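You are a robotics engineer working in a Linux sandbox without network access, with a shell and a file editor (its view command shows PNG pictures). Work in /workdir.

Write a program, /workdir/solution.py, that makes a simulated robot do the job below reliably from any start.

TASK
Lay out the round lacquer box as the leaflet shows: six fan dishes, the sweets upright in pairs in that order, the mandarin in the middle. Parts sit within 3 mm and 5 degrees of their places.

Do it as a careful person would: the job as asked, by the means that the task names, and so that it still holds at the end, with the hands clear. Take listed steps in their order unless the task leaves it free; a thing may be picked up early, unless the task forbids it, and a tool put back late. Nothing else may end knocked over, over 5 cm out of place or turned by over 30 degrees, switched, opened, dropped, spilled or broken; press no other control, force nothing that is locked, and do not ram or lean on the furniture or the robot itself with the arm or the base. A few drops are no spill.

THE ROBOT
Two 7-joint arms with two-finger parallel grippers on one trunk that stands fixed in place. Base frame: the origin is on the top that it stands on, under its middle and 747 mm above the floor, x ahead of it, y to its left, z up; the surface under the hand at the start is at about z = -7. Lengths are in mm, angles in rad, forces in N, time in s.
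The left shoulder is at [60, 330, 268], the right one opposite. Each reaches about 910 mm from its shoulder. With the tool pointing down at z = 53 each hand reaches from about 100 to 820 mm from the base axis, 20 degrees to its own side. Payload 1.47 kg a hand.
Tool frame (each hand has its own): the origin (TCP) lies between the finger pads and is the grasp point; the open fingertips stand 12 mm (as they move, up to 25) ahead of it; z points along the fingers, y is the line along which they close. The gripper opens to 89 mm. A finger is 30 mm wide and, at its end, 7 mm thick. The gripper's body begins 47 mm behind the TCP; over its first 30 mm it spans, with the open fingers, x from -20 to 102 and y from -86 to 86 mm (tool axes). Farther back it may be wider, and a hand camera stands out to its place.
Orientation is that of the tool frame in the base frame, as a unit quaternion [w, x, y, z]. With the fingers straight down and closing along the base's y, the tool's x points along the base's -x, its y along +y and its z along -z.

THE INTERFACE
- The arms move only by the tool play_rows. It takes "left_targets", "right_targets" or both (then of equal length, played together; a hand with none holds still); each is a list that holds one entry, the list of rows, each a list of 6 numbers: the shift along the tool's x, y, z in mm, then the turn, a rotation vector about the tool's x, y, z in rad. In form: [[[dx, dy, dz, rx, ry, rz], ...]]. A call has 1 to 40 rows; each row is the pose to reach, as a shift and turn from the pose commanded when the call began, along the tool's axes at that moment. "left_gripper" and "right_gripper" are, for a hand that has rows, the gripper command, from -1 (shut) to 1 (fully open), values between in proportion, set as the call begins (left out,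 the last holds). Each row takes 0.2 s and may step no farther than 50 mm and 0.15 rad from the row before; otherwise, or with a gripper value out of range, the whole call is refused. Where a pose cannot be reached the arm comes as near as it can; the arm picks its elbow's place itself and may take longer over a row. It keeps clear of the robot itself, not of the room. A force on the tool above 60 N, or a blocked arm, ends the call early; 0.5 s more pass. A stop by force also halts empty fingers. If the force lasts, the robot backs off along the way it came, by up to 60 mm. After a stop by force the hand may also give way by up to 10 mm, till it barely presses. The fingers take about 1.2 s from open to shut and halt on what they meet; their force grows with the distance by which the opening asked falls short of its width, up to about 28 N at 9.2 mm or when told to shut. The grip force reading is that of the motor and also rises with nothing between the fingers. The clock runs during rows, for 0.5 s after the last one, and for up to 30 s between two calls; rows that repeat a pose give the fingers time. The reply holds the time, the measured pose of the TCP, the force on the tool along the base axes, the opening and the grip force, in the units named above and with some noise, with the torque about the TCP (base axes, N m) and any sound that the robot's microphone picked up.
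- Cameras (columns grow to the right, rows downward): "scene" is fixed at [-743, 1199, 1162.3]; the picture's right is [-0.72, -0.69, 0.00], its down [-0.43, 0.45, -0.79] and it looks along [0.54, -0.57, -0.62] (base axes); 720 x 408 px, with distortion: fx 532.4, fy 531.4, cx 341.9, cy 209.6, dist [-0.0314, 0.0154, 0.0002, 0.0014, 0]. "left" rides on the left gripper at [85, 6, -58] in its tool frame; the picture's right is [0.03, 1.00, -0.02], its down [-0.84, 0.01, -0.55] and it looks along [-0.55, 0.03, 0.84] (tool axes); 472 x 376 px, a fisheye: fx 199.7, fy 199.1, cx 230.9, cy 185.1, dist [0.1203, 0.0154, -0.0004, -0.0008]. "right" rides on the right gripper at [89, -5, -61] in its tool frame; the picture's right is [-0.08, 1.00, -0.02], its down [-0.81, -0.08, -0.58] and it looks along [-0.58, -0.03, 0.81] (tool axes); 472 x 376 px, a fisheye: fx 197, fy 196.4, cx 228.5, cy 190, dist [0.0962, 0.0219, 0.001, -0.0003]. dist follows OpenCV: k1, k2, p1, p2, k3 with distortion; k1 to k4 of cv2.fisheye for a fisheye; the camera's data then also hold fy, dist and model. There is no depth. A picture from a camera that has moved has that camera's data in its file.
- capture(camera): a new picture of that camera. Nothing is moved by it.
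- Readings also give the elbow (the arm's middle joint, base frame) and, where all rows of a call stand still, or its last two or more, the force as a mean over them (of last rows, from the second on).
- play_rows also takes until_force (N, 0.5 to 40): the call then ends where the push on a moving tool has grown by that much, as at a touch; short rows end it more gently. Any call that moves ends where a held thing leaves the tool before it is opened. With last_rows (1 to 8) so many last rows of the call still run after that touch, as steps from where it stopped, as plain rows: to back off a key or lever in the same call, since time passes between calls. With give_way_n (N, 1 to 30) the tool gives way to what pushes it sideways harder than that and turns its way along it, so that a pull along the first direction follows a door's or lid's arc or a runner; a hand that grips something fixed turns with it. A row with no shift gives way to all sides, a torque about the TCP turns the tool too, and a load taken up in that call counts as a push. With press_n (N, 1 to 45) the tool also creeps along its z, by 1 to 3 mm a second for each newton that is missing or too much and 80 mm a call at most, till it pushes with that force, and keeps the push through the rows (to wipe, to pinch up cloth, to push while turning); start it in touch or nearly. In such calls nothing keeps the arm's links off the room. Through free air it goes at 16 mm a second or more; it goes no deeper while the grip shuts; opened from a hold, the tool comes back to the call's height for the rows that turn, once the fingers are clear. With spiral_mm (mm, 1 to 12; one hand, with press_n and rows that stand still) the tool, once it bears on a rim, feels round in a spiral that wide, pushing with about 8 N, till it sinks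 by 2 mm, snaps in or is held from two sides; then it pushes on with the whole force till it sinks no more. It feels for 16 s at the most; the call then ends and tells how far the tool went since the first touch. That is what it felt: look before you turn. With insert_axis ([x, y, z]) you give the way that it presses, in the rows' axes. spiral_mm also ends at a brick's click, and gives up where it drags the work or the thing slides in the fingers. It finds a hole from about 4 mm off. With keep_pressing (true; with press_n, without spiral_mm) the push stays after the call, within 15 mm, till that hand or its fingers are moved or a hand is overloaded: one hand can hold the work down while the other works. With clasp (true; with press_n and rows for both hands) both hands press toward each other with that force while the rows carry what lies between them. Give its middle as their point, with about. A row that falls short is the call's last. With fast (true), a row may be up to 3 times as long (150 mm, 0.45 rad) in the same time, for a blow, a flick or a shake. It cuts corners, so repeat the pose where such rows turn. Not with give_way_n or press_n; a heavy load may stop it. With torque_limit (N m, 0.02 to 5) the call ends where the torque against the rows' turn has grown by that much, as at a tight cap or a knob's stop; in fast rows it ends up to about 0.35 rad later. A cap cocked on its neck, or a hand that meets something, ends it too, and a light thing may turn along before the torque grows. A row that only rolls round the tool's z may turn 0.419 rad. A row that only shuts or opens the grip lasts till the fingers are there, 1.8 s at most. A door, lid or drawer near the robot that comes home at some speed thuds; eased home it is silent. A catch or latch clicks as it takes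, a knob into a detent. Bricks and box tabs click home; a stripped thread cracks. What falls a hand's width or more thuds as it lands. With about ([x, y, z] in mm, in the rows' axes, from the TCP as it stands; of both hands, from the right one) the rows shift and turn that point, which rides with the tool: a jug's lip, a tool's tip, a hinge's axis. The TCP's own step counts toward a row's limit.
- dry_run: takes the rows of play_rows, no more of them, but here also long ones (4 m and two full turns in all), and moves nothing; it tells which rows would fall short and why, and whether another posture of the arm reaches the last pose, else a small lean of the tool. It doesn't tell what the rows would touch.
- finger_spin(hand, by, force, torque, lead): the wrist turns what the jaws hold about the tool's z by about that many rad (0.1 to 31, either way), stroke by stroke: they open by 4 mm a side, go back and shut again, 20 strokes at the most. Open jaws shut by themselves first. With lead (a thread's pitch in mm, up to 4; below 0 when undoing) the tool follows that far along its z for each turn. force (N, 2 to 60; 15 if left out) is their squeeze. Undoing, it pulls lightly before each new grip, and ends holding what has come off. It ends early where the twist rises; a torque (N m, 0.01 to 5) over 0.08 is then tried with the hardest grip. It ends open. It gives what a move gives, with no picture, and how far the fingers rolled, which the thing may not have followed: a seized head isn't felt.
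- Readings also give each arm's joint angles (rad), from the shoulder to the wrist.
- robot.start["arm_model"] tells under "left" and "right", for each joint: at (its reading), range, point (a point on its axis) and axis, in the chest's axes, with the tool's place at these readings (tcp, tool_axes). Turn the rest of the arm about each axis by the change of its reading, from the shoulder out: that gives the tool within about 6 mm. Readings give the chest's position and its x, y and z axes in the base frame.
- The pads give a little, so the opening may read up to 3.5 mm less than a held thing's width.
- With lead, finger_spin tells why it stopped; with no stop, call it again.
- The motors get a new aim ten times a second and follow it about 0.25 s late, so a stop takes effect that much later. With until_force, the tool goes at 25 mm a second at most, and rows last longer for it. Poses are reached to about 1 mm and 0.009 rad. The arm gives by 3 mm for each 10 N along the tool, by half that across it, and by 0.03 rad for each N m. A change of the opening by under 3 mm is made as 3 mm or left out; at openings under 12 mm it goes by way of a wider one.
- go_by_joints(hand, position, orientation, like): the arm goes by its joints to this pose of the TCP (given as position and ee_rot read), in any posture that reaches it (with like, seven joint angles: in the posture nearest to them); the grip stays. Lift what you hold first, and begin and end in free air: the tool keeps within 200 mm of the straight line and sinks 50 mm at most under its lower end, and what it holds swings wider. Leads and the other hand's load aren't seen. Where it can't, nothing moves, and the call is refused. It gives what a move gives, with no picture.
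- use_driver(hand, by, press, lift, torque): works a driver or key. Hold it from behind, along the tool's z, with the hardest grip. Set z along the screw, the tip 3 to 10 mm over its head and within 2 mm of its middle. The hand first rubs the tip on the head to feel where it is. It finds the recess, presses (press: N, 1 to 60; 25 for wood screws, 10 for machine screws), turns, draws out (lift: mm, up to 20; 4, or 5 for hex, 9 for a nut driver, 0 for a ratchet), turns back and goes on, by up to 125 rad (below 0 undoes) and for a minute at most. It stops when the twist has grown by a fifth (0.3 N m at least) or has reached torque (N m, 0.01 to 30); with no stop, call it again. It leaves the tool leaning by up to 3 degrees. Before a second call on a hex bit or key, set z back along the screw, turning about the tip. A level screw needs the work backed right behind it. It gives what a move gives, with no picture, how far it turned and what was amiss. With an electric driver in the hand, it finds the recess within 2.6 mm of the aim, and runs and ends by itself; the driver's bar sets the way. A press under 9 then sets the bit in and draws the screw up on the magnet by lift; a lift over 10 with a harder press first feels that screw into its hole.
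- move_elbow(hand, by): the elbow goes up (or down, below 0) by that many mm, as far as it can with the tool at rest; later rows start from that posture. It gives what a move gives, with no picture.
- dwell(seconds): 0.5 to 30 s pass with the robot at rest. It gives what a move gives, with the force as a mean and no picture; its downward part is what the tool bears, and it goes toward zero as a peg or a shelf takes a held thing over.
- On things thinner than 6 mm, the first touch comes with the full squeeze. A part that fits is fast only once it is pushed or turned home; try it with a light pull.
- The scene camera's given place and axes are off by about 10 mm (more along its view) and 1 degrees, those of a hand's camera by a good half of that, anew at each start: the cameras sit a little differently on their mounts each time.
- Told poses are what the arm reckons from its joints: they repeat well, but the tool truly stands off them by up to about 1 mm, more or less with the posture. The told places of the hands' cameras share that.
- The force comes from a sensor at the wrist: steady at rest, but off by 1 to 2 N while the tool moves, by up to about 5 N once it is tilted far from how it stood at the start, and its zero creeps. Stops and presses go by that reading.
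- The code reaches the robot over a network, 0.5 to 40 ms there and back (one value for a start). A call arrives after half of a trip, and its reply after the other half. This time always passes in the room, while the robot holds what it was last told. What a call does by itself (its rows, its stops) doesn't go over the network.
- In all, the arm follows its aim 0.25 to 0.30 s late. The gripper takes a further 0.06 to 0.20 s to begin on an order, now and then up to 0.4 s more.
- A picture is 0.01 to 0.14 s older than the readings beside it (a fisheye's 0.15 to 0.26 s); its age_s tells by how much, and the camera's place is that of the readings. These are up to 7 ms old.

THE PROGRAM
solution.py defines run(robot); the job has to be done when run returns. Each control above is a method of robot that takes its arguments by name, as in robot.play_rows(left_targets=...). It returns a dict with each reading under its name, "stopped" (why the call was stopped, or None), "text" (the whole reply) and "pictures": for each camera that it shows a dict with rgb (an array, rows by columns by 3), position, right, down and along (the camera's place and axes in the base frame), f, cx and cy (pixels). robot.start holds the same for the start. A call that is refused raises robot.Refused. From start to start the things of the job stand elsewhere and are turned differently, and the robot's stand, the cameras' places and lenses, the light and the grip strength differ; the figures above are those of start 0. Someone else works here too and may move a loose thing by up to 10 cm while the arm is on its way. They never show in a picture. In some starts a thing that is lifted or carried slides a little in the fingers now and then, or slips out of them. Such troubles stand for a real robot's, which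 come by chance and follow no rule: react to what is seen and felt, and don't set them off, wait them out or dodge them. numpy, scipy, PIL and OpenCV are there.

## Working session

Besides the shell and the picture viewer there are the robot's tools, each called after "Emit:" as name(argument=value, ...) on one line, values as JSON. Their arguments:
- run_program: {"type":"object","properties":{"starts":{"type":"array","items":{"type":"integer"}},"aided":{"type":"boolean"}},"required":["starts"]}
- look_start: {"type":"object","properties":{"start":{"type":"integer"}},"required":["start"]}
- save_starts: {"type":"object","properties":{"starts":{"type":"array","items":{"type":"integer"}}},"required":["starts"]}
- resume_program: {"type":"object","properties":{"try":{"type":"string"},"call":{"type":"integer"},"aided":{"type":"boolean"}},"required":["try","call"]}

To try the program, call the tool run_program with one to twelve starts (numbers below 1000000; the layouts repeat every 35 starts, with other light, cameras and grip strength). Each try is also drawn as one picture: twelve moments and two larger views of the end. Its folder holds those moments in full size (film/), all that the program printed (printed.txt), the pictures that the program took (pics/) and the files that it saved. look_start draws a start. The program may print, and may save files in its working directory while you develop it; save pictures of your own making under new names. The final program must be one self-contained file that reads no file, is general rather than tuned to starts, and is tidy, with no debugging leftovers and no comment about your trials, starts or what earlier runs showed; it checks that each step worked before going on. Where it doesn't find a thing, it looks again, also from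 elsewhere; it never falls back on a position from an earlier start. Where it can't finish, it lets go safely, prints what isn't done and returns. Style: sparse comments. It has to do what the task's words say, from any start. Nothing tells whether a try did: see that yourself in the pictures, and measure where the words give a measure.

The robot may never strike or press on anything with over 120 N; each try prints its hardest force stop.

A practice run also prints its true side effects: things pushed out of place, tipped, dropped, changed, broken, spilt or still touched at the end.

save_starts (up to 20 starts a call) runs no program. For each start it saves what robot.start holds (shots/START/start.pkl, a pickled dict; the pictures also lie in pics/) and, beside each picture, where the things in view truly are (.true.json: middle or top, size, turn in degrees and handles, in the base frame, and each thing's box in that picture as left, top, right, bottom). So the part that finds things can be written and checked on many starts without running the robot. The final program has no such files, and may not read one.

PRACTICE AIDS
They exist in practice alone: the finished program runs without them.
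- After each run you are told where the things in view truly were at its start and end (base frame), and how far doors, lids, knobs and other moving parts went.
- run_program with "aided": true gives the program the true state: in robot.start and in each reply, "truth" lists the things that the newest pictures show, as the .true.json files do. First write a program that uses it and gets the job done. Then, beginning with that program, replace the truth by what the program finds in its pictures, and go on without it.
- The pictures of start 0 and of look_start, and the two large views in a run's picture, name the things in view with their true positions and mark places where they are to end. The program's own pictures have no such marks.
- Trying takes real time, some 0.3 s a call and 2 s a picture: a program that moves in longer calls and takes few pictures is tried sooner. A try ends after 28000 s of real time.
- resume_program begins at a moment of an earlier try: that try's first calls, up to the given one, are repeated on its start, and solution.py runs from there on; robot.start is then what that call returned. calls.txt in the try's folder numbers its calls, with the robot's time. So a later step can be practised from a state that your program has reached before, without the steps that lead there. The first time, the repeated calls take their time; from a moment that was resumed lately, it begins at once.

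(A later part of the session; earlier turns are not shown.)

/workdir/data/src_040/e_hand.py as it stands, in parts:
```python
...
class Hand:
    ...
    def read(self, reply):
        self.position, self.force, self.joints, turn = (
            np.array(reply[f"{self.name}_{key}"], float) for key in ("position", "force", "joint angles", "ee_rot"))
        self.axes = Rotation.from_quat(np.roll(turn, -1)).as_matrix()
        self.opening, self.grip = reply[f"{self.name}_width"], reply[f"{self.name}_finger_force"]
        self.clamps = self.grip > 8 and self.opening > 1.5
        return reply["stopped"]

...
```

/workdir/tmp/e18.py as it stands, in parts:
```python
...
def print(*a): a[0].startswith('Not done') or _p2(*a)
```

Emit:
run_program(starts=[82,83,84,85,86,87,88,89,90,91,92,93], aided=true)

```text
start 82: the program ran to its end; ended at 1530 s after 1058 calls; force stops 0; side effects: none; picture: runs/042_start82/film.png
truly, at the start (base frame, mm): round lacquer box middle [351.0, -133.0, 7.0], turned -77.0 degrees; fan dish middle [150.0, -61.0, 9.0], turned 49.0 degrees; fan dish middle [157.0, 128.0, 9.0], turned 118.0 degrees; fan dish middle [295.0, 63.0, 9.0], turned 47.0 degrees; fan dish middle [425.0, 265.0, 9.0], turned 101.0 degrees; fan dish middle [413.0, 130.0, 9.0], turned -93.0 degrees; fan dish middle [536.0, 209.0, 9.0], turned -118.0 degrees; sesame ball middle [296.0, -462.0, 15.0], turned -54.0 degrees; sesame ball middle [228.0, -483.0, 15.0], turned -91.0 degrees; green tea ball middle [368.0, -473.0, 15.0], turned -25.0 degrees; green tea ball middle [450.0, -338.0, 15.0], turned -130.0 degrees; cocoa cookie middle [299.0, -405.0, 10.0], turned -29.0 degrees; cocoa cookie middle [453.0, -421.0, 10.0], turned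 -60.0 degrees; rose coconut ball middle [292.0, -361.0, 15.0], turned -128.0 degrees; rose coconut ball middle [356.0, -398.0, 15.0], turned -83.0 degrees; almond cookie middle [391.0, -339.0, 10.0], turned -58.0 degrees
truly, at the end (base frame, mm): round lacquer box middle [351.0, -133.0, 7.0], turned -77.0 degrees; fan dish middle [275.0, -108.0, 17.0], turned 73.0 degrees; fan dish middle [292.0, -187.0, 17.0], turned 133.0 degrees; fan dish middle [334.0, -54.0, 17.0], turned 12.0 degrees; fan dish middle [370.0, -210.0, 17.0], turned -167.0 degrees; fan dish middle [410.0, -79.0, 17.0], turned -47.0 degrees; fan dish middle [427.0, -156.0, 17.0], turned -108.0 degrees; sesame ball middle [390.0, -209.0, 24.0], turned -4.0 degrees; sesame ball middle [352.0, -218.0, 24.0], turned -112.0 degrees; green tea ball middle [426.0, -175.0, 24.0], turned -69.0 degrees; green tea ball middle [437.0, -139.0, 24.0], turned -134.0 degrees; cocoa cookie middle [399.0, -62.0, 18.0], turned -41.0 degrees; cocoa cookie middle [425.0, -90.0, 18.0], turned -90.0 degrees; rose coconut ball middle [315.0, -56.0, 24.0], turned -141.0 degrees; rose coconut ball middle [352.0, -46.0, 24.0], turned -37.0 degrees; almond cookie middle [276.0, -89.0, 18.0], turned -66.0 degrees
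the fingers met something beside the almond cookie
d 1.3/1.5 0.6/0.8 0.5/0.8 0.6/1.4 0.8/1.7 0.9/0.8 s 0.4/1.6 1.8/1.9 g 0.6/1.2 1.4/0.0 c 0.5/0.7 0.5/0.6 r 1.3/1.2 1.7/1.9 a 1.2/0.9 1.1 t 1.1 1.4 m 0.5
calls 1059 pics 171 real 1295 s, robot 1172 s

start 83: the program ran to its end; ended at 1962 s after 1293 calls; force stops 0; side effects: none; picture: runs/042_start83/film.png
truly, at the start (base frame, mm): round lacquer box middle [276.0, -326.0, 8.0], turned 92.0 degrees; fan dish middle [163.0, -90.0, 10.0], turned -122.0 degrees; fan dish middle [203.0, 93.0, 10.0], turned -85.0 degrees; fan dish middle [329.0, -60.0, 10.0], turned -91.0 degrees; fan dish middle [582.0, -2.0, 10.0], turned -57.0 degrees; fan dish middle [426.0, -119.0, 10.0], turned -97.0 degrees; fan dish middle [331.0, 53.0, 10.0], turned 159.0 degrees; sesame ball middle [243.0, -673.0, 16.0], turned 68.0 degrees; sesame ball middle [265.0, -551.0, 16.0], turned -105.0 degrees; green tea ball middle [197.0, -517.0, 16.0], turned 11.0 degrees; green tea ball middle [161.0, -661.0, 16.0], turned 154.0 degrees; cocoa cookie middle [289.0, -670.0, 11.0], turned 127.0 degrees; cocoa cookie middle [346.0, -657.0, 11.0], turned -72.0 degrees; rose coconut ball middle [311.0, -533.0, 16.0], turned -25.0 degrees; rose coconut ball middle [293.0, -623.0, 16.0], turned 68.0 degrees; almond cookie middle [179.0, -604.0, 11.0], turned -11.0 degrees
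truly, at the end (base frame, mm): round lacquer box middle [273.0, -324.0, 8.0], turned 91.0 degrees; fan dish middle [340.0, -362.0, 17.0], turned -119.0 degrees; fan dish middle [271.0, -248.0, 17.0], turned 2.0 degrees; fan dish middle [338.0, -285.0, 17.0], turned -58.0 degrees; fan dish middle [206.0, -364.0, 17.0], turned 122.0 degrees; fan dish middle [205.0, -286.0, 17.0], turned 62.0 degrees; fan dish middle [274.0, -402.0, 17.0], turned -178.0 degrees; sesame ball middle [255.0, -406.0, 24.0], turned -29.0 degrees; sesame ball middle [292.0, -405.0, 24.0], turned -144.0 degrees; green tea ball middle [352.0, -348.0, 24.0], turned -98.0 degrees; green tea ball middle [334.0, -380.0, 24.0], turned 133.0 degrees; cocoa cookie middle [350.0, -298.0, 19.0], turned 136.0 degrees; cocoa cookie middle [332.0, -268.0, 19.0], turned 154.0 degrees; rose coconut ball middle [289.0, -245.0, 24.0], turned -126.0 degrees; rose coconut ball middle [253.0, -244.0, 24.0], turned 64.0 degrees; almond cookie middle [193.0, -302.0, 19.0], turned 85.0 degrees
the dish does not go into its place
the dish does not go into its place
d 1.1/1.1 0.5/0.8 1.5/1.1 2.0/1.1 0.7/1.0 0.9/1.1 s 0.8/1.3 1.0/1.2 g 1.1/0.8 0.4/1.3 c 1.1/1.7 1.2/1.6 r 1.5/2.3 0.5/0.3 a 1.2 1.2/0.9 t 1.0 1.1 m 0.9
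calls 1294 pics 199 real 1706 s, robot 1588 s

start 84: the program ran to its end; ended at 1475 s after 959 calls; force stops 0; side effects: none; picture: runs/042_start84/film.png
truly, at the start (base frame, mm): round lacquer box middle [321.0, -32.0, 7.0], turned -88.0 degrees; fan dish middle [141.0, 157.0, 9.0], turned 120.0 degrees; fan dish middle [256.0, 332.0, 9.0], turned 73.0 degrees; fan dish middle [317.0, 171.0, 9.0], turned -123.0 degrees; fan dish middle [615.0, 234.0, 9.0], turned -129.0 degrees; fan dish middle [492.0, 203.0, 9.0], turned -114.0 degrees; fan dish middle [486.0, 373.0, 9.0], turned 38.0 degrees; sesame ball middle [351.0, -279.0, 15.0], turned 172.0 degrees; sesame ball middle [263.0, -344.0, 15.0], turned 81.0 degrees; green tea ball middle [286.0, -199.0, 15.0], turned 167.0 degrees; green tea ball middle [340.0, -220.0, 15.0], turned -3.0 degrees; cocoa cookie middle [246.0, -264.0, 10.0], turned -91.0 degrees; cocoa cookie middle [442.0, -311.0, 10.0], turned -81.0 degrees; rose coconut ball middle [396.0, -197.0, 15.0], turned 115.0 degrees; rose coconut ball middle [307.0, -267.0, 15.0], turned 100.0 degrees; almond cookie middle [406.0, -274.0, 10.0], turned 129.0 degrees
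truly, at the end (base frame, mm): round lacquer box middle [322.0, -32.0, 7.0], turned -88.0 degrees; fan dish middle [254.0, -74.0, 17.0], turned 122.0 degrees; fan dish middle [252.0, 6.0, 17.0], turned 62.0 degrees; fan dish middle [394.0, -68.0, 17.0], turned -117.0 degrees; fan dish middle [326.0, -112.0, 17.0], turned -177.0 degrees; fan dish middle [390.0, 11.0, 17.0], turned -58.0 degrees; fan dish middle [320.0, 47.0, 17.0], turned 3.0 degrees; sesame ball middle [307.0, -115.0, 23.0], turned 147.0 degrees; sesame ball middle [346.0, -114.0, 23.0], turned 135.0 degrees; green tea ball middle [406.0, -53.0, 23.0], turned 139.0 degrees; green tea ball middle [388.0, -86.0, 23.0], turned -28.0 degrees; cocoa cookie middle [383.0, 28.0, 18.0], turned -147.0 degrees; cocoa cookie middle [402.0, -3.0, 18.0], turned -130.0 degrees; rose coconut ball middle [300.0, 50.0, 23.0], turned 173.0 degrees; rose coconut ball middle [338.0, 51.0, 23.0], turned 157.0 degrees; almond cookie middle [241.0, -10.0, 18.0], turned 114.0 degrees
d 0.6/1.4 1.0/2.3 0.2/1.1 0.3/0.9 1.0/0.7 0.9/0.6 s 1.1/1.6 1.1/2.0 g 1.0/2.6 0.3/1.8 c 1.3/1.4 1.0/0.7 r 0.7/1.0 0.6/0.6 a 0.7 0.8/1.6 t 0.9 0.9 m 0.9
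calls 960 pics 132 real 1224 s, robot 1122 s

start 85: the program ran to its end; ended at 1835 s after 1206 calls; force stops 0; side effects: none; picture: runs/042_start85/film.png
truly, at the start (base frame, mm): round lacquer box middle [254.0, -395.0, 1.0], turned 168.0 degrees; fan dish middle [234.0, -180.0, 3.0], turned -83.0 degrees; fan dish middle [218.0, 2.0, 3.0], turned -89.0 degrees; fan dish middle [331.0, -201.0, 3.0], turned -96.0 degrees; fan dish middle [318.0, -5.0, 3.0], turned -89.0 degrees; fan dish middle [479.0, -205.0, 3.0], turned -97.0 degrees; fan dish middle [438.0, -4.0, 3.0], turned 64.0 degrees; sesame ball middle [368.0, -584.0, 9.0], turned 18.0 degrees; sesame ball middle [370.0, -636.0, 9.0], turned -6.0 degrees; green tea ball middle [200.0, -720.0, 9.0], turned 175.0 degrees; green tea ball middle [299.0, -581.0, 9.0], turned -42.0 degrees; cocoa cookie middle [244.0, -677.0, 4.0], turned -92.0 degrees; cocoa cookie middle [290.0, -698.0, 4.0], turned 9.0 degrees; rose coconut ball middle [274.0, -649.0, 9.0], turned -57.0 degrees; rose coconut ball middle [245.0, -583.0, 9.0], turned 155.0 degrees; almond cookie middle [154.0, -675.0, 4.0], turned 52.0 degrees
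truly, at the end (base frame, mm): round lacquer box middle [244.0, -394.0, 1.0], turned 171.0 degrees; fan dish middle [291.0, -337.0, 10.0], turned -39.0 degrees; fan dish middle [198.0, -451.0, 10.0], turned 141.0 degrees; fan dish middle [317.0, -405.0, 10.0], turned -99.0 degrees; fan dish middle [171.0, -382.0, 10.0], turned 81.0 degrees; fan dish middle [270.0, -463.0, 10.0], turned -159.0 degrees; fan dish middle [218.0, -324.0, 10.0], turned 21.0 degrees; sesame ball middle [255.0, -473.0, 16.0], turned -138.0 degrees; sesame ball middle [287.0, -460.0, 16.0], turned -169.0 degrees; green tea ball middle [318.0, -424.0, 16.0], turned 158.0 degrees; green tea ball middle [324.0, -389.0, 16.0], turned 151.0 degrees; cocoa cookie middle [307.0, -346.0, 11.0], turned -16.0 degrees; cocoa cookie middle [280.0, -324.0, 11.0], turned 80.0 degrees; rose coconut ball middle [234.0, -316.0, 16.0], turned -4.0 degrees; rose coconut ball middle [201.0, -327.0, 16.0], turned 108.0 degrees; almond cookie middle [171.0, -364.0, 11.0], turned -75.0 degrees
the taro swirl puff is not where it was
d 0.3/1.0 0.7/1.0 0.9/1.0 0.4/0.8 0.4/0.8 1.1/1.4 s 1.2/0.5 1.0/1.9 g 1.6/0.4 0.6/0.6 c 0.2/1.4 0.9/2.3 r 1.3/1.8 1.1/1.9 a 1.0/1.4 0.5 t 0.8 0.6 m 1.0
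calls 1207 pics 171 real 1561 s, robot 1448 s

start 86: the program ran to its end; ended at 5208 s after 3499 calls; force stops 0; side effects: none; picture: runs/042_start86/film.png
truly, at the start (base frame, mm): round lacquer box middle [345.0, 5.0, 5.0], turned -104.0 degrees; fan dish middle [145.0, 109.0, 7.0], turned -35.0 degrees; fan dish middle [193.0, 446.0, 7.0], turned -71.0 degrees; fan dish middle [284.0, 200.0, 7.0], turned -118.0 degrees; fan dish middle [371.0, 357.0, 7.0], turned -66.0 degrees; fan dish middle [413.0, 195.0, 7.0], turned -77.0 degrees; fan dish middle [520.0, 457.0, 7.0], turned 76.0 degrees; sesame ball middle [457.0, -238.0, 13.0], turned 102.0 degrees; sesame ball middle [271.0, -171.0, 13.0], turned 5.0 degrees; green tea ball middle [395.0, -283.0, 13.0], turned 39.0 degrees; green tea ball middle [333.0, -253.0, 13.0], turned -164.0 degrees; cocoa cookie middle [333.0, -171.0, 8.0], turned 43.0 degrees; cocoa cookie middle [440.0, -198.0, 8.0], turned 26.0 degrees; rose coconut ball middle [402.0, -228.0, 13.0], turned -17.0 degrees; rose coconut ball middle [393.0, -170.0, 13.0], turned -157.0 degrees; almond cookie middle [333.0, -299.0, 8.0], turned 132.0 degrees
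truly, at the end (base frame, mm): round lacquer box middle [345.0, 5.0, 5.0], turned -104.0 degrees; fan dish middle [364.0, 77.0, 14.0], turned -14.0 degrees; fan dish middle [274.0, -17.0, 14.0], turned 106.0 degrees; fan dish middle [417.0, 26.0, 14.0], turned -74.0 degrees; fan dish middle [400.0, -47.0, 14.0], turned -134.0 degrees; fan dish middle [327.0, -68.0, 14.0], turned 166.0 degrees; fan dish middle [293.0, 56.0, 14.0], turned 46.0 degrees; sesame ball middle [309.0, -67.0, 20.0], turned 85.0 degrees; sesame ball middle [343.0, -76.0, 20.0], turned -85.0 degrees; green tea ball middle [414.0, -38.0, 20.0], turned 75.0 degrees; green tea ball middle [390.0, -62.0, 20.0], turned -124.0 degrees; cocoa cookie middle [417.0, 43.0, 16.0], turned 53.0 degrees; cocoa cookie middle [426.0, 9.0, 16.0], turned 22.0 degrees; rose coconut ball middle [382.0, 76.0, 20.0], turned -29.0 degrees; rose coconut ball middle [347.0, 84.0, 20.0], turned -90.0 degrees; almond cookie middle [303.0, 72.0, 16.0], turned -155.0 degrees
the fingers met something beside the dish
the mandarin is not where it was
the mandarin is not where it was
the mandarin is not where it was
the mandarin is not where it was
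the mandarin is not where it was
Giving up: a mandarin could not be placed
Not done: mandarin, 1 of 1 not in place
d 1.1/0.5 0.8/1.3 1.0/0.5 0.5/1.0 0.8/1.9 1.7/1.6 s 1.2/0.6 1.9/0.9 g 1.5/1.3 1.1/1.6 c 0.7/0.8 1.4/2.0 r 1.1/0.8 0.8/1.4 a 0.4/1.8 1.0 t 1.4 1.5 m -
calls 3500 pics 870 real 3716 s, robot 3437 s

start 87: the program ran to its end; ended at 1538 s after 972 calls; force stops 0; side effects: none; picture: runs/042_start87/film.png
truly, at the start (base frame, mm): round lacquer box middle [310.0, -195.0, 9.0], turned -163.0 degrees; fan dish middle [480.0, 56.0, 11.0], turned -107.0 degrees; fan dish middle [122.0, 183.0, 11.0], turned 99.0 degrees; fan dish middle [308.0, 15.0, 11.0], turned -125.0 degrees; fan dish middle [274.0, 190.0, 11.0], turned -60.0 degrees; fan dish middle [104.0, -82.0, 11.0], turned 105.0 degrees; fan dish middle [602.0, 140.0, 11.0], turned 65.0 degrees; sesame ball middle [332.0, -549.0, 17.0], turned 25.0 degrees; sesame ball middle [283.0, -410.0, 17.0], turned 121.0 degrees; green tea ball middle [396.0, -411.0, 17.0], turned -52.0 degrees; green tea ball middle [407.0, -466.0, 17.0], turned -41.0 degrees; cocoa cookie middle [394.0, -513.0, 12.0], turned -99.0 degrees; cocoa cookie middle [191.0, -468.0, 12.0], turned 142.0 degrees; rose coconut ball middle [218.0, -508.0, 17.0], turned 163.0 degrees; rose coconut ball middle [348.0, -411.0, 17.0], turned 88.0 degrees; almond cookie middle [232.0, -415.0, 12.0], turned 140.0 degrees
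truly, at the end (base frame, mm): round lacquer box middle [311.0, -195.0, 9.0], turned -163.0 degrees; fan dish middle [386.0, -172.0, 19.0], turned -73.0 degrees; fan dish middle [235.0, -218.0, 19.0], turned 106.0 degrees; fan dish middle [368.0, -249.0, 19.0], turned -133.0 degrees; fan dish middle [329.0, -119.0, 19.0], turned -13.0 degrees; fan dish middle [294.0, -272.0, 19.0], turned 167.0 degrees; fan dish middle [254.0, -142.0, 19.0], turned 47.0 degrees; sesame ball middle [311.0, -280.0, 25.0], turned 98.0 degrees; sesame ball middle [275.0, -270.0, 25.0], turned 141.0 degrees; green tea ball middle [383.0, -237.0, 25.0], turned -119.0 degrees; green tea ball middle [358.0, -264.0, 25.0], turned 1.0 degrees; cocoa cookie middle [396.0, -188.0, 20.0], turned -88.0 degrees; cocoa cookie middle [384.0, -153.0, 20.0], turned -106.0 degrees; rose coconut ball middle [348.0, -120.0, 25.0], turned -152.0 degrees; rose coconut ball middle [312.0, -111.0, 25.0], turned 147.0 degrees; almond cookie middle [239.0, -152.0, 20.0], turned 125.0 degrees
stopped in row 6 (left hand): the held thing left the tool; the commanded pose is now the measured one
d 1.4/0.9 0.6/0.6 0.7/0.1 0.4/0.5 0.4/0.5 0.6/1.1 s 0.6/1.2 0.7/0.7 g 0.7/0.9 0.9/1.0 c 0.8/1.5 0.6/0.1 r 0.8/0.7 1.1/1.0 a 0.7 0.2/1.3 t 1.5 0.5 m 1.3
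calls 973 pics 133 real 1225 s, robot 1133 s

start 88: the program ran to its end; ended at 1972 s after 1327 calls; force stops 0; side effects: none; picture: runs/042_start88/film.png
truly, at the start (base frame, mm): round lacquer box middle [231.0, -6.0, 5.0], turned -7.0 degrees; fan dish middle [142.0, 218.0, 6.0], turned 172.0 degrees; fan dish middle [244.0, 421.0, 6.0], turned 75.0 degrees; fan dish middle [375.0, 210.0, 6.0], turned -95.0 degrees; fan dish middle [389.0, 334.0, 6.0], turned 164.0 degrees; fan dish middle [453.0, 257.0, 6.0], turned -105.0 degrees; fan dish middle [527.0, 374.0, 6.0], turned 1.0 degrees; sesame ball middle [403.0, -164.0, 12.0], turned 96.0 degrees; sesame ball middle [308.0, -254.0, 12.0], turned 145.0 degrees; green tea ball middle [217.0, -268.0, 12.0], turned 85.0 degrees; green tea ball middle [227.0, -194.0, 12.0], turned -70.0 degrees; cocoa cookie middle [428.0, -299.0, 8.0], turned 102.0 degrees; cocoa cookie middle [375.0, -238.0, 8.0], turned 17.0 degrees; rose coconut ball middle [341.0, -210.0, 12.0], turned 43.0 degrees; rose coconut ball middle [284.0, -195.0, 12.0], turned 148.0 degrees; almond cookie middle [354.0, -320.0, 8.0], turned -60.0 degrees
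truly, at the end (base frame, mm): round lacquer box middle [231.0, -6.0, 5.0], turned -7.0 degrees; fan dish middle [186.0, -67.0, 14.0], turned 144.0 degrees; fan dish middle [157.0, 4.0, 14.0], turned 83.0 degrees; fan dish middle [305.0, -16.0, 14.0], turned -97.0 degrees; fan dish middle [201.0, 62.0, 14.0], turned 24.0 degrees; fan dish middle [260.0, -74.0, 14.0], turned -156.0 degrees; fan dish middle [275.0, 54.0, 14.0], turned -37.0 degrees; sesame ball middle [278.0, -71.0, 20.0], turned 27.0 degrees; sesame ball middle [245.0, -84.0, 20.0], turned -176.0 degrees; green tea ball middle [310.0, 2.0, 20.0], turned -19.0 degrees; green tea ball middle [305.0, -33.0, 20.0], turned -7.0 degrees; cocoa cookie middle [291.0, 46.0, 15.0], turned 153.0 degrees; cocoa cookie middle [263.0, 66.0, 15.0], turned -30.0 degrees; rose coconut ball middle [184.0, 59.0, 20.0], turned 74.0 degrees; rose coconut ball middle [216.0, 72.0, 20.0], turned 94.0 degrees; almond cookie middle [151.0, -13.0, 15.0], turned 13.0 degrees
the dish does not go into its place
stopped in row 5 (left hand): the held thing left the tool; the commanded pose is now the measured one
the dish does not go into its place
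the arm fell short
d 0.4/0.7 0.8/0.9 0.4/1.0 0.9/1.1 1.3/0.9 0.8/1.5 s 0.6/1.0 1.0/0.2 g 0.8/1.4 0.3/0.9 c 1.0/1.5 1.0/1.4 r 0.4/1.5 1.4/0.2 a 0.2 1.8/1.4 t 1.5 1.0 m 1.1
calls 1328 pics 204 real 1629 s, robot 1496 s

start 89: the program ran to its end; ended at 1894 s after 1265 calls; force stops 0; side effects: none; picture: runs/042_start89/film.png
truly, at the start (base frame, mm): round lacquer box middle [292.0, 108.0, 3.0], turned -108.0 degrees; fan dish middle [40.0, 184.0, 5.0], turned -17.0 degrees; fan dish middle [150.0, 429.0, 5.0], turned 174.0 degrees; fan dish middle [265.0, 347.0, 5.0], turned -66.0 degrees; fan dish middle [297.0, 468.0, 5.0], turned -66.0 degrees; fan dish middle [356.0, 343.0, 5.0], turned -93.0 degrees; fan dish middle [397.0, 545.0, 5.0], turned -80.0 degrees; sesame ball middle [170.0, -109.0, 11.0], turned 32.0 degrees; sesame ball middle [209.0, -166.0, 11.0], turned 75.0 degrees; green tea ball middle [314.0, -173.0, 11.0], turned 154.0 degrees; green tea ball middle [271.0, -168.0, 11.0], turned 111.0 degrees; cocoa cookie middle [326.0, -116.0, 6.0], turned 72.0 degrees; cocoa cookie middle [318.0, -234.0, 6.0], turned -13.0 degrees; rose coconut ball middle [395.0, -218.0, 11.0], turned 163.0 degrees; rose coconut ball middle [276.0, -219.0, 11.0], turned -74.0 degrees; almond cookie middle [182.0, -223.0, 6.0], turned -178.0 degrees
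truly, at the end (base frame, mm): round lacquer box middle [292.0, 108.0, 3.0], turned -108.0 degrees; fan dish middle [243.0, 165.0, 12.0], turned 41.0 degrees; fan dish middle [219.0, 93.0, 12.0], turned 101.0 degrees; fan dish middle [268.0, 37.0, 12.0], turned 162.0 degrees; fan dish middle [315.0, 180.0, 12.0], turned -18.0 degrees; fan dish middle [365.0, 124.0, 12.0], turned -77.0 degrees; fan dish middle [341.0, 53.0, 12.0], turned -138.0 degrees; sesame ball middle [251.0, 40.0, 18.0], turned 19.0 degrees; sesame ball middle [284.0, 28.0, 18.0], turned 107.0 degrees; green tea ball middle [331.0, 38.0, 18.0], turned 132.0 degrees; green tea ball middle [357.0, 63.0, 18.0], turned 152.0 degrees; cocoa cookie middle [372.0, 106.0, 14.0], turned 34.0 degrees; cocoa cookie middle [365.0, 142.0, 14.0], turned -15.0 degrees; rose coconut ball middle [300.0, 189.0, 18.0], turned -38.0 degrees; rose coconut ball middle [333.0, 177.0, 18.0], turned -15.0 degrees; almond cookie middle [228.0, 155.0, 14.0], turned 49.0 degrees
the dish is not where it was
the arm fell short
the arm fell short
the arm fell short
d 0.5/1.0 0.6/1.0 0.6/0.5 0.7/1.1 0.5/1.9 0.1/0.6 s 0.8/0.8 0.5/1.0 g 1.2/0.2 0.5/1.2 c 0.6/0.6 0.4/0.3 r 0.6/0.4 1.2/1.5 a 0.5 1.2/2.0 t 0.4 0.3 m 0.4
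calls 1266 pics 211 real 1515 s, robot 1371 s

start 90: the program ran to its end; ended at 1680 s after 1120 calls; force stops 0; side effects: none; picture: runs/042_start90/film.png
truly, at the start (base frame, mm): round lacquer box middle [362.0, 54.0, 3.0], turned -100.0 degrees; fan dish middle [208.0, 278.0, 5.0], turned 169.0 degrees; fan dish middle [151.0, 442.0, 5.0], turned 96.0 degrees; fan dish middle [391.0, 269.0, 5.0], turned -79.0 degrees; fan dish middle [387.0, 435.0, 5.0], turned -169.0 degrees; fan dish middle [477.0, 255.0, 5.0], turned -104.0 degrees; fan dish middle [584.0, 416.0, 5.0], turned -78.0 degrees; sesame ball middle [348.0, -133.0, 11.0], turned -115.0 degrees; sesame ball middle [368.0, -284.0, 11.0], turned -73.0 degrees; green tea ball middle [268.0, -151.0, 11.0], turned 64.0 degrees; green tea ball middle [234.0, -205.0, 11.0], turned 130.0 degrees; cocoa cookie middle [365.0, -212.0, 6.0], turned -20.0 degrees; cocoa cookie middle [312.0, -239.0, 6.0], turned 92.0 degrees; rose coconut ball middle [427.0, -302.0, 11.0], turned -154.0 degrees; rose coconut ball middle [449.0, -215.0, 11.0], turned -54.0 degrees; almond cookie middle [257.0, -103.0, 6.0], turned -172.0 degrees
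truly, at the end (base frame, mm): round lacquer box middle [362.0, 54.0, 3.0], turned -100.0 degrees; fan dish middle [349.0, -24.0, 13.0], turned 170.0 degrees; fan dish middle [301.0, 106.0, 13.0], turned 49.0 degrees; fan dish middle [437.0, 81.0, 13.0], turned -70.0 degrees; fan dish middle [287.0, 28.0, 13.0], turned 110.0 degrees; fan dish middle [423.0, 4.0, 13.0], turned -129.0 degrees; fan dish middle [377.0, 132.0, 13.0], turned -10.0 degrees; sesame ball middle [329.0, -24.0, 19.0], turned -129.0 degrees; sesame ball middle [366.0, -30.0, 19.0], turned -49.0 degrees; cocoa cookie middle [433.0, 100.0, 14.0], turned -78.0 degrees; cocoa cookie middle [446.0, 64.0, 14.0], turned 115.0 degrees; rose coconut ball middle [359.0, 139.0, 19.0], turned 119.0 degrees; rose coconut ball middle [394.0, 132.0, 19.0], turned -29.0 degrees; almond cookie middle [286.0, 93.0, 14.0], turned -102.0 degrees; almond cookie middle [311.0, 122.0, 14.0], turned -106.0 degrees; taro swirl puff middle [278.0, 44.0, 19.0], turned -91.0 degrees
stopped in row 10 (right hand): the held thing left the tool; the commanded pose is now the measured one
the sesame ball has not arrived
d 0.4/0.8 0.9/1.0 0.5/0.8 1.3/1.3 1.2/1.4 1.3/1.3 s 1.4/0.2 0.2/0.9 g 0.7/1.2 1.6/0.8 c 1.3/0.4 0.5/0.3 r 0.2/1.2 1.8/1.5 a 0.2 0.1/0.6 t 0.3 1.2 m 0.9
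calls 1121 pics 164 real 1346 s, robot 1235 s

start 91: the program ran to its end; ended at 1518 s after 973 calls; force stops 0; side effects: none; picture: runs/042_start91/film.png
truly, at the start (base frame, mm): round lacquer box middle [342.0, -283.0, 8.0], turned -113.0 degrees; fan dish middle [218.0, -89.0, 9.0], turned -111.0 degrees; fan dish middle [192.0, 85.0, 9.0], turned 164.0 degrees; fan dish middle [368.0, -106.0, 9.0], turned -83.0 degrees; fan dish middle [348.0, 65.0, 9.0], turned -98.0 degrees; fan dish middle [451.0, -75.0, 9.0], turned -79.0 degrees; fan dish middle [501.0, 83.0, 9.0], turned 73.0 degrees; sesame ball middle [355.0, -495.0, 16.0], turned -96.0 degrees; sesame ball middle [270.0, -500.0, 16.0], turned -127.0 degrees; green tea ball middle [165.0, -530.0, 16.0], turned -33.0 degrees; green tea ball middle [288.0, -584.0, 16.0], turned -4.0 degrees; cocoa cookie middle [316.0, -654.0, 11.0], turned -49.0 degrees; cocoa cookie middle [362.0, -632.0, 11.0], turned 126.0 degrees; rose coconut ball middle [207.0, -675.0, 16.0], turned -56.0 degrees; rose coconut ball middle [264.0, -649.0, 16.0], turned 78.0 degrees; almond cookie middle [189.0, -613.0, 11.0], turned 56.0 degrees
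truly, at the end (base frame, mm): round lacquer box middle [342.0, -283.0, 8.0], turned -113.0 degrees; fan dish middle [389.0, -344.0, 17.0], turned -142.0 degrees; fan dish middle [265.0, -293.0, 17.0], turned 97.0 degrees; fan dish middle [419.0, -273.0, 17.0], turned -83.0 degrees; fan dish middle [372.0, -211.0, 17.0], turned -23.0 degrees; fan dish middle [312.0, -355.0, 17.0], turned 158.0 degrees; fan dish middle [296.0, -220.0, 17.0], turned 36.0 degrees; sesame ball middle [294.0, -350.0, 24.0], turned 17.0 degrees; sesame ball middle [328.0, -364.0, 24.0], turned -146.0 degrees; green tea ball middle [377.0, -358.0, 24.0], turned 26.0 degrees; green tea ball middle [406.0, -336.0, 24.0], turned 17.0 degrees; cocoa cookie middle [420.0, -256.0, 19.0], turned -74.0 degrees; cocoa cookie middle [425.0, -291.0, 19.0], turned 129.0 degrees; rose coconut ball middle [357.0, -200.0, 24.0], turned -150.0 degrees; rose coconut ball middle [391.0, -215.0, 24.0], turned 156.0 degrees; almond cookie middle [279.0, -228.0, 19.0], turned 17.0 degrees
d 1.2/0.7 1.0/1.1 0.3/0.5 0.3/0.7 1.2/1.3 1.4/0.5 s 0.4/1.2 0.9/1.3 g 0.3/1.6 0.6/0.7 c 0.4/0.7 1.3/1.6 r 0.8/0.5 1.6/1.0 a 1.3 1.9/1.6 t 0.3 0.8 m 1.2
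calls 974 pics 130 real 1197 s, robot 1100 s

start 92: the program ran to its end; ended at 1432 s after 990 calls; force stops 0; side effects: none; picture: runs/042_start92/film.png
truly, at the start (base frame, mm): round lacquer box middle [332.0, -5.0, 1.0], turned -91.0 degrees; fan dish middle [190.0, 194.0, 2.0], turned -75.0 degrees; fan dish middle [208.0, 380.0, 2.0], turned -98.0 degrees; fan dish middle [313.0, 238.0, 2.0], turned -68.0 degrees; fan dish middle [318.0, 371.0, 2.0], turned -68.0 degrees; fan dish middle [440.0, 197.0, 2.0], turned -110.0 degrees; fan dish middle [425.0, 353.0, 2.0], turned -83.0 degrees; sesame ball middle [478.0, -127.0, 9.0], turned 56.0 degrees; sesame ball middle [319.0, -302.0, 9.0], turned -9.0 degrees; green tea ball middle [443.0, -214.0, 9.0], turned 15.0 degrees; green tea ball middle [455.0, -284.0, 9.0], turned 116.0 degrees; cocoa cookie middle [391.0, -286.0, 3.0], turned 58.0 degrees; cocoa cookie middle [515.0, -250.0, 3.0], turned 152.0 degrees; rose coconut ball middle [284.0, -256.0, 9.0], turned 18.0 degrees; rose coconut ball middle [410.0, -150.0, 9.0], turned -17.0 degrees; almond cookie middle [289.0, -207.0, 3.0], turned 155.0 degrees
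truly, at the end (base frame, mm): round lacquer box middle [332.0, -5.0, 1.0], turned -90.0 degrees; fan dish middle [401.0, -47.0, 11.0], turned -120.0 degrees; fan dish middle [262.0, -44.0, 11.0], turned 120.0 degrees; fan dish middle [402.0, 36.0, 11.0], turned -59.0 degrees; fan dish middle [332.0, 75.0, 11.0], turned 0.0 degrees; fan dish middle [331.0, -86.0, 11.0], turned -180.0 degrees; fan dish middle [261.0, 35.0, 11.0], turned 60.0 degrees; sesame ball middle [351.0, -90.0, 17.0], turned 78.0 degrees; sesame ball middle [313.0, -89.0, 17.0], turned -46.0 degrees; green tea ball middle [395.0, -64.0, 17.0], turned 40.0 degrees; green tea ball middle [414.0, -31.0, 17.0], turned 159.0 degrees; cocoa cookie middle [416.0, 21.0, 12.0], turned 92.0 degrees; cocoa cookie middle [396.0, 54.0, 12.0], turned -120.0 degrees; rose coconut ball middle [350.0, 79.0, 17.0], turned 80.0 degrees; rose coconut ball middle [313.0, 78.0, 17.0], turned -18.0 degrees; almond cookie middle [249.0, 21.0, 12.0], turned -117.0 degrees
d 0.5/1.1 0.7/1.9 1.4/0.8 0.8/0.6 1.7/1.3 0.4/1.3 s 0.7/0.7 1.1/0.7 g 0.5/0.4 0.6/1.1 c 1.1/1.3 0.5/0.6 r 0.4/1.6 1.3/1.5 a 0.6 0.5/0.7 t 1.7 1.1 m 1.2
calls 991 pics 146 real 1154 s, robot 1047 s

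start 93: the program ran to its end; ended at 1654 s after 1080 calls; force stops 0; side effects: none; picture: runs/042_start93/film.png
truly, at the start (base frame, mm): round lacquer box middle [310.0, -271.0, 5.0], turned -6.0 degrees; fan dish middle [249.0, -60.0, 6.0], turned -73.0 degrees; fan dish middle [146.0, 49.0, 6.0], turned -153.0 degrees; fan dish middle [341.0, -93.0, 6.0], turned -78.0 degrees; fan dish middle [272.0, 79.0, 6.0], turned -90.0 degrees; fan dish middle [470.0, 1.0, 6.0], turned -69.0 degrees; fan dish middle [507.0, 123.0, 6.0], turned -10.0 degrees; sesame ball middle [277.0, -565.0, 12.0], turned -44.0 degrees; sesame ball middle [306.0, -501.0, 12.0], turned -86.0 degrees; green tea ball middle [312.0, -632.0, 12.0], turned 174.0 degrees; green tea ball middle [362.0, -626.0, 12.0], turned 59.0 degrees; cocoa cookie middle [355.0, -490.0, 7.0], turned -132.0 degrees; cocoa cookie middle [131.0, -634.0, 7.0], turned -20.0 degrees; rose coconut ball middle [138.0, -560.0, 12.0], turned -115.0 degrees; rose coconut ball middle [233.0, -571.0, 12.0], turned -46.0 degrees; almond cookie middle [125.0, -490.0, 7.0], turned -2.0 degrees
truly, at the end (base frame, mm): round lacquer box middle [309.0, -271.0, 5.0], turned -8.0 degrees; fan dish middle [358.0, -208.0, 14.0], turned -38.0 degrees; fan dish middle [230.0, -259.0, 14.0], turned 82.0 degrees; fan dish middle [388.0, -280.0, 14.0], turned -97.0 degrees; fan dish middle [279.0, -198.0, 14.0], turned 22.0 degrees; fan dish middle [339.0, -344.0, 14.0], turned -157.0 degrees; fan dish middle [261.0, -334.0, 14.0], turned 143.0 degrees; sesame ball middle [324.0, -355.0, 21.0], turned -87.0 degrees; sesame ball middle [358.0, -340.0, 21.0], turned -97.0 degrees; green tea ball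 middle [389.0, -299.0, 21.0], turned -146.0 degrees; green tea ball middle [395.0, -262.0, 21.0], turned 65.0 degrees; cocoa cookie middle [344.0, -193.0, 16.0], turned -76.0 degrees; cocoa cookie middle [374.0, -217.0, 16.0], turned 98.0 degrees; rose coconut ball middle [259.0, -202.0, 21.0], turned -102.0 degrees; rose coconut ball middle [294.0, -187.0, 21.0], turned -97.0 degrees; almond cookie middle [223.0, -279.0, 16.0], turned 63.0 degrees
stopped in row 4 (right hand): the held thing left the tool; the commanded pose is now the measured one
the dish does not go into its place
the green tea ball is not where it was
the fingers met something beside the cocoa cookie
d 0.8/0.9 0.6/2.1 1.0/0.3 1.2/0.8 1.0/0.9 1.0/1.1 s 0.5/1.7 0.4/1.2 g 0.4/2.7 1.1/1.7 c 1.4/1.6 0.4/1.3 r 0.8/1.7 0.9/1.4 a 0.6 1.5/0.9 t 0.7 1.0 m 1.6
calls 1081 pics 156 real 1365 s, robot 1253 s
```

```bash
cd /workdir && grep -n -i "mandarin" runs/042_start86/notes.txt | cut -c1-170 | head -50
```

```text
12:75/p20 detect mandarin (array([345.6,   4.4,   0. ]), 650) unseen ssggccrraatt ['m0.92[552.3 -34.    0. ]']
499:846/p118 PRINT Trying again: the mandarin is not where it was
529:991/p162 detect mandarin (array([345.9,   4.6,   0. ]), 650) unseen  ['m0.90[370.8 462.7   0. ]']
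533:1000/p164 PRINT Trying again: the mandarin is not where it was
564:1139/p208 detect mandarin (array([345.7,   4.9,  -0.5]), 650) unseen  ['m0.92[564.3 228.7  -0. ]']
568:1149/p210 PRINT Trying again: the mandarin is not where it was
597:1281/p249 detect mandarin (array([345.9,   4.9,  -0.6]), 650) unseen  ['m0.90[565.7 232.6  -0. ]']
601:1291/p251 PRINT Trying again: the mandarin is not where it was
634:1458/p300 detect mandarin (array([345.5,   4.6,  -0.7]), 650) unseen  ['m1.00[236.9 582.3  -0. ]']
638:1466/p302 PRINT Trying again: the mandarin is not where it was
670:1608/p346 detect mandarin (array([345.7,   4.8,  -0.4]), 650) unseen  ['m0.90[565.8 232.5  -0. ]']
674:1618/p348 PRINT Trying again: the mandarin is not where it was
707:1794/p397 detect mandarin (array([345.9,   4.8,  -0.3]), 650) unseen  ['m1.00[237.2 582.8  -0. ]']
711:1802/p399 PRINT Trying again: the mandarin is not where it was
743:1958/p448 detect mandarin (array([345.7,   4.7,  -0.7]), 650) unseen  ['m0.88[571.2 231.   -0. ]']
747:1968/p450 PRINT Trying again: the mandarin is not where it was
782:2148/p499 detect mandarin (array([346. ,   4.8,  -0.8]), 650) unseen  ['m0.87[578.7 227.9  -0. ]']
786:2158/p501 PRINT Trying again: the mandarin is not where it was
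819:2318/p545 detect mandarin (array([345.8,   4.7,  -0.7]), 650) unseen  ['m0.86[580.1 231.3  -0. ]']
823:2328/p547 PRINT Trying again: the mandarin is not where it was
855:2493/p591 detect mandarin (array([345.6,   4.9,  -0.9]), 650) unseen  ['m0.84[586.  226.5  -0. ]']
859:2503/p593 PRINT Trying again: the mandarin is not where it was
889:2630/p632 detect mandarin (array([345.6,   5. ,  -0.7]), 650) unseen  ['m0.82[586.8 228.6  -0. ]']
893:2638/p634 PRINT Trying again: the mandarin is not where it was
944:2829/p683 detect mandarin (array([346. ,   4.6,  -0.6]), 650) unseen  ['m0.91[590.9 226.2  -0. ]']
948:2839/p685 PRINT Trying again: the mandarin is not where it was
980:3016/p734 detect mandarin (array([346.1,   4.7,  -0.8]), 650) unseen  ['m0.86[592.2 227.2  -0. ]']
984:3026/p736 PRINT Trying again: the mandarin is not where it was
1014:3172/p775 detect mandarin (array([346.1,   4.8,  -0.6]), 650) unseen  ['m1.00[236.9 582.8  -0. ]']
1018:3180/p777 PRINT Trying again: the mandarin is not where it was
1055:3322/p822 detect mandarin (array([345. ,   5.5,  -1.4]), 650) unseen  ['m0.86[593.6 229.9  -0. ]']
1059:3332/p824 PRINT Trying again: the mandarin is not where it was
1089:3488/p868 detect mandarin (array([345.5,   4.9,  -1.1]), 650) unseen  ['m1.00[237.3 582.5  -0. ]']
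1093:3496/p870 PRINT Trying again: the mandarin is not where it was
1094:3497/p870 PRINT Giving up: a mandarin could not be placed
1095:3499/p870 PRINT Not done: mandarin, 1 of 1 not in place
```

View /workdir/runs/042_start86/film.png

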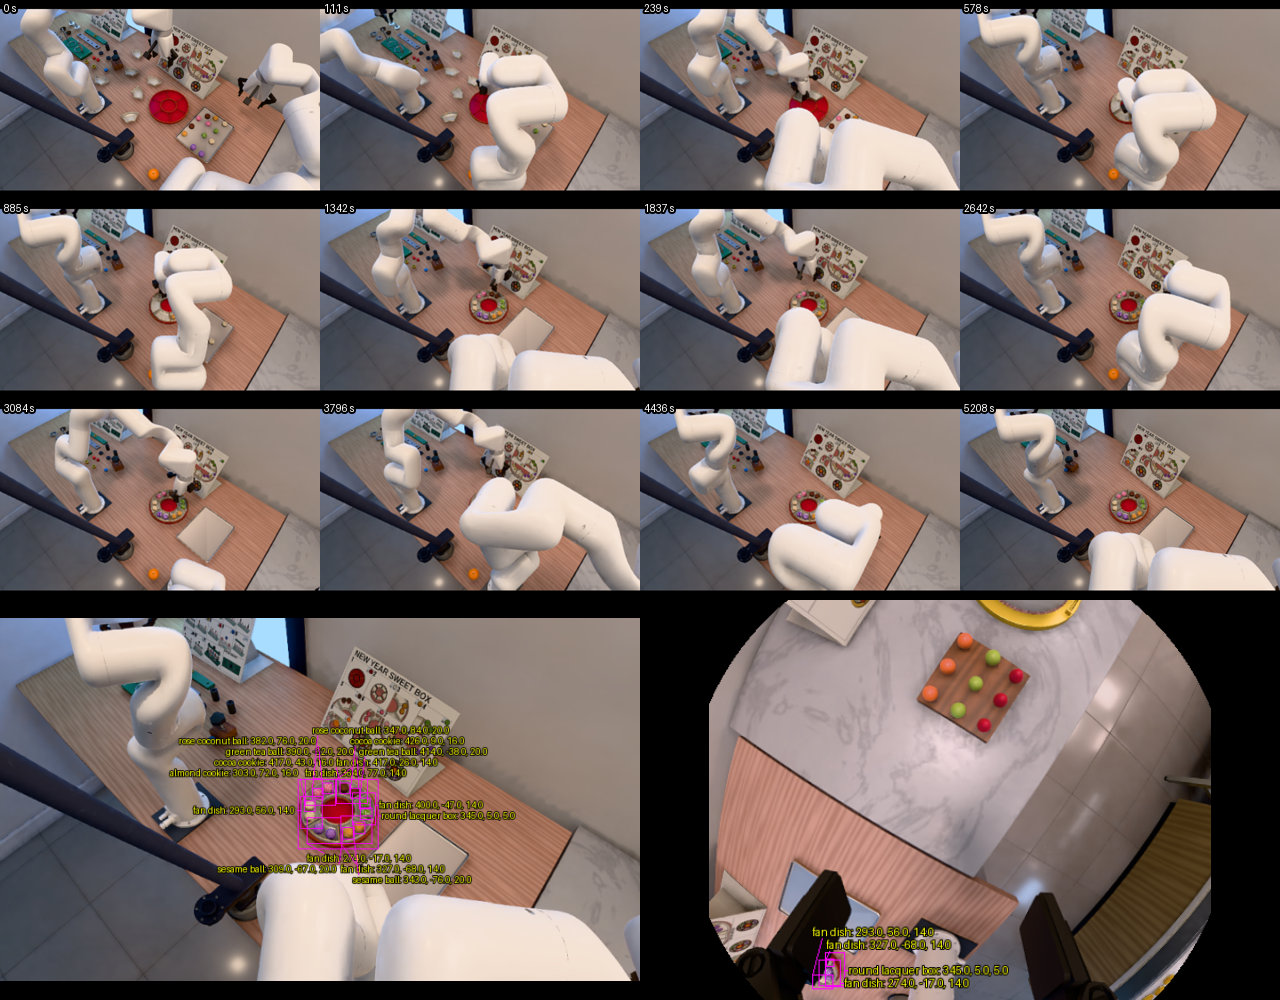

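```bash
cd /workdir && ls shots | wc -l && ls shots | tr '\n' ' ' && ls shots/0 shots/0/pics 2>/dev/null; ls runs/042_start86 runs/042_start86/film; python - <<'E'
import json,glob
f=sorted(glob.glob('shots/*/pics/*true.json'))[:1]
print(f, open(f[0]).read()[:600])
E
grep -h "detect mandarin" runs/0[34]*/notes.txt | grep "/p2[0-9] " | sed 's/.*unseen//' | awk '{$1="";print}' | sort | uniq | head -150 | tr '\n' ' '
```

```text
35
0 1 10 11 12 13 14 15 16 17 18 19 2 20 21 22 23 24 25 26 27 28 29 3 30 31 32 33 34 4 5 6 7 8 9 shots/0:
pics
start.pkl

shots/0/pics:
000_left.json
000_left.png
000_left.true.json
000_right.json
000_right.png
000_right.true.json
000_scene.json
000_scene.png
000_scene.true.json
runs/042_start86:
calls.txt
data.pkl
film
film.png
log.pkl
notes.txt
pics
printed.txt
solution.py

runs/042_start86/film:
00_0s.png
01_111s.png
02_239s.png
03_578s.png
04_885s.png
05_1342s.png
06_1837s.png
07_2642s.png
08_3084s.png
09_3796s.png
10_4436s.png
11_5208s.png
['shots/0/pics/000_left.true.json'] {"time_s": 0.0, "things": [{"name": "round lacquer box", "centre": [345.0, 169.0, 4.0], "size": [255.0, 255.0, 20.0], "yaw": -86.0, "tilt": 0, "foot_top_z": [-7.0, 14.0], "box": [-18, -47, 153, 146]}, {"name": "fan dish", "centre": [201.0, 371.0, 5.0], "size": [113.0, 68.0, 24.0], "yaw": 47.0, "tilt": 0, "foot_top_z": [-7.0, 17.0], "box": [127, -81, 215, -15]}, {"name": "fan dish", "centre": [167.0, 509.0, 5.0], "size": [113.0, 68.0, 24.0], "yaw": -104.0, "tilt": 0, "foot_top_z": [-7.0, 17.0], "box": [230, -81, 315, -41]}, {"name": "fan dish", "centre": [321.0, 399.0, 5.0], "size": [113.0, 68.
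 ['m0.85[ -14.2 -657.4 -0. ]']  ['m0.85[ -14.3 -657.8 0. ]']  ['m0.86[ 556.3 -771.5 -0. ]']  ['m0.88[ 556.4 -768.1 -0. ]']  ['m0.92[552.3 -34. 0. ]']  ['m1.00[ 135.8 -454.2 -0. ]']  ['m1.00[ 136.4 -453.8 -0. ]']  ['m1.00[ 201.4 -520. -0. ]']  ['m1.00[ 201.6 -520.3 -0. ]']  ['m1.00[ 201.7 -520.4 -0. ]']  ['m1.00[ 210.5 -766.6 -0. ]']  ['m1.00[ 212.1 -767.3 -0. ]']  ['m1.00[ 212.6 -766.1 -0. ]']  ['m1.00[ 219.8 -841.8 -0. ]']  ['m1.00[ 220.1 -842.3 -0. ]']  ['m1.00[ 220.9 -842.6 -0. ]']  ['m1.00[ 227.5 -504.2 -0. ]']  ['m1.00[ 227.6 -503.7 -0. ]']  ['m1.00[ 228.9 -501.9 -0. ]']  ['m1.00[ 239.7 -305.3 -0. ]']  ['m1.00[ 267.2 -443.2 -0. ]']  ['m1.00[ 267.3 -443.2 -0. ]']  ['m1.00[ 276.5 -812.9 -0. ]']  ['m1.00[ 276.7 -813.8 -0. ]']  ['m1.00[ 277.4 -812.2 -0. ]']  ['m1.00[ 287.7 -435.3 -0. ]']  ['m1.00[ 289.8 -436.4 -0. ]']  ['m1.00[ 290.4 -434.3 -0. ]']  ['m1.00[ 290.5 -434.7 -0. ]']  ['m1.00[ 294. -697.6 -0. ]']  ['m1.00[ 294. -697.7 -0. ]']  ['m1.00[ 294.5 -698.6 -0. ]']  ['m1.00[ 300.7 -383.3 -0. ]']  ['m1.00[ 302.4 -383.2 0. ]']  ['m1.00[ 302.6 -382.2 -0. ]']  ['m1.00[ 302.8 -384. -0. ]']  ['m1.00[ 306.9 -827.1 -0. ]']  ['m1.00[ 307.2 -827.3 -0. ]']  ['m1.00[ 307.5 -827.1 -0. ]']  ['m1.00[ 307.9 -827.2 -0. ]']  ['m1.00[ 313.4 -921.1 -0. ]']  ['m1.00[ 315. -553.2 -0. ]']  ['m1.00[ 321.5 -477.1 -0. ]']  ['m1.00[ 321.6 -478.5 -0. ]']  ['m1.00[ 321.8 -478.2 -0. ]']  ['m1.00[ 322.5 -471.7 -0. ]']  ['m1.00[ 323. -472.5 -0. ]']  ['m1.00[ 323.3 -479.1 -0. ]']  ['m1.00[ 323.4 -472.2 -0. ]']  ['m1.00[ 323.4 -472.6 -0. ]']  ['m1.00[ 323.8 -477.7 -0. ]']  ['m1.00[ 328.7 -539.6 -0. ]']  ['m1.00[ 349.4 -620.9 -0. ]']  ['m1.00[ 352.6 -780.2 -0. ]']  ['m1.00[ 352.6 -780.4 -0. ]']  ['m1.00[ 354.3 -780.9 -0. ]']  ['m1.00[ 472.1 -726.5 -0. ]']  ['m1.00[ 488.1 -425.5 -0. ]']  ['m1.00[ 488.5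 -426. -0. ]']  ['m1.00[ 489.1 -426.1 -0. ]']  ['m1.00[ 537. -668.3 -0. ]']  ['m1.00[ 537.1 -667.4 -0. ]']  ['m1.00[ 80.6 -210.9 0. ]']  ['m1.00[ 82.7 -211.8 0. ]']  ['m1.00[ 82.9 -211.6 0. ]']  ['m1.00[ 83.1 -211.4 0. ]']  ['m1.00[ 83.3 -211.9 0. ]']  ['m1.00[ 83.3 -212.6 -0. ]']  ['m1.00[ 83.4 -212.1 0. ]'] 
```

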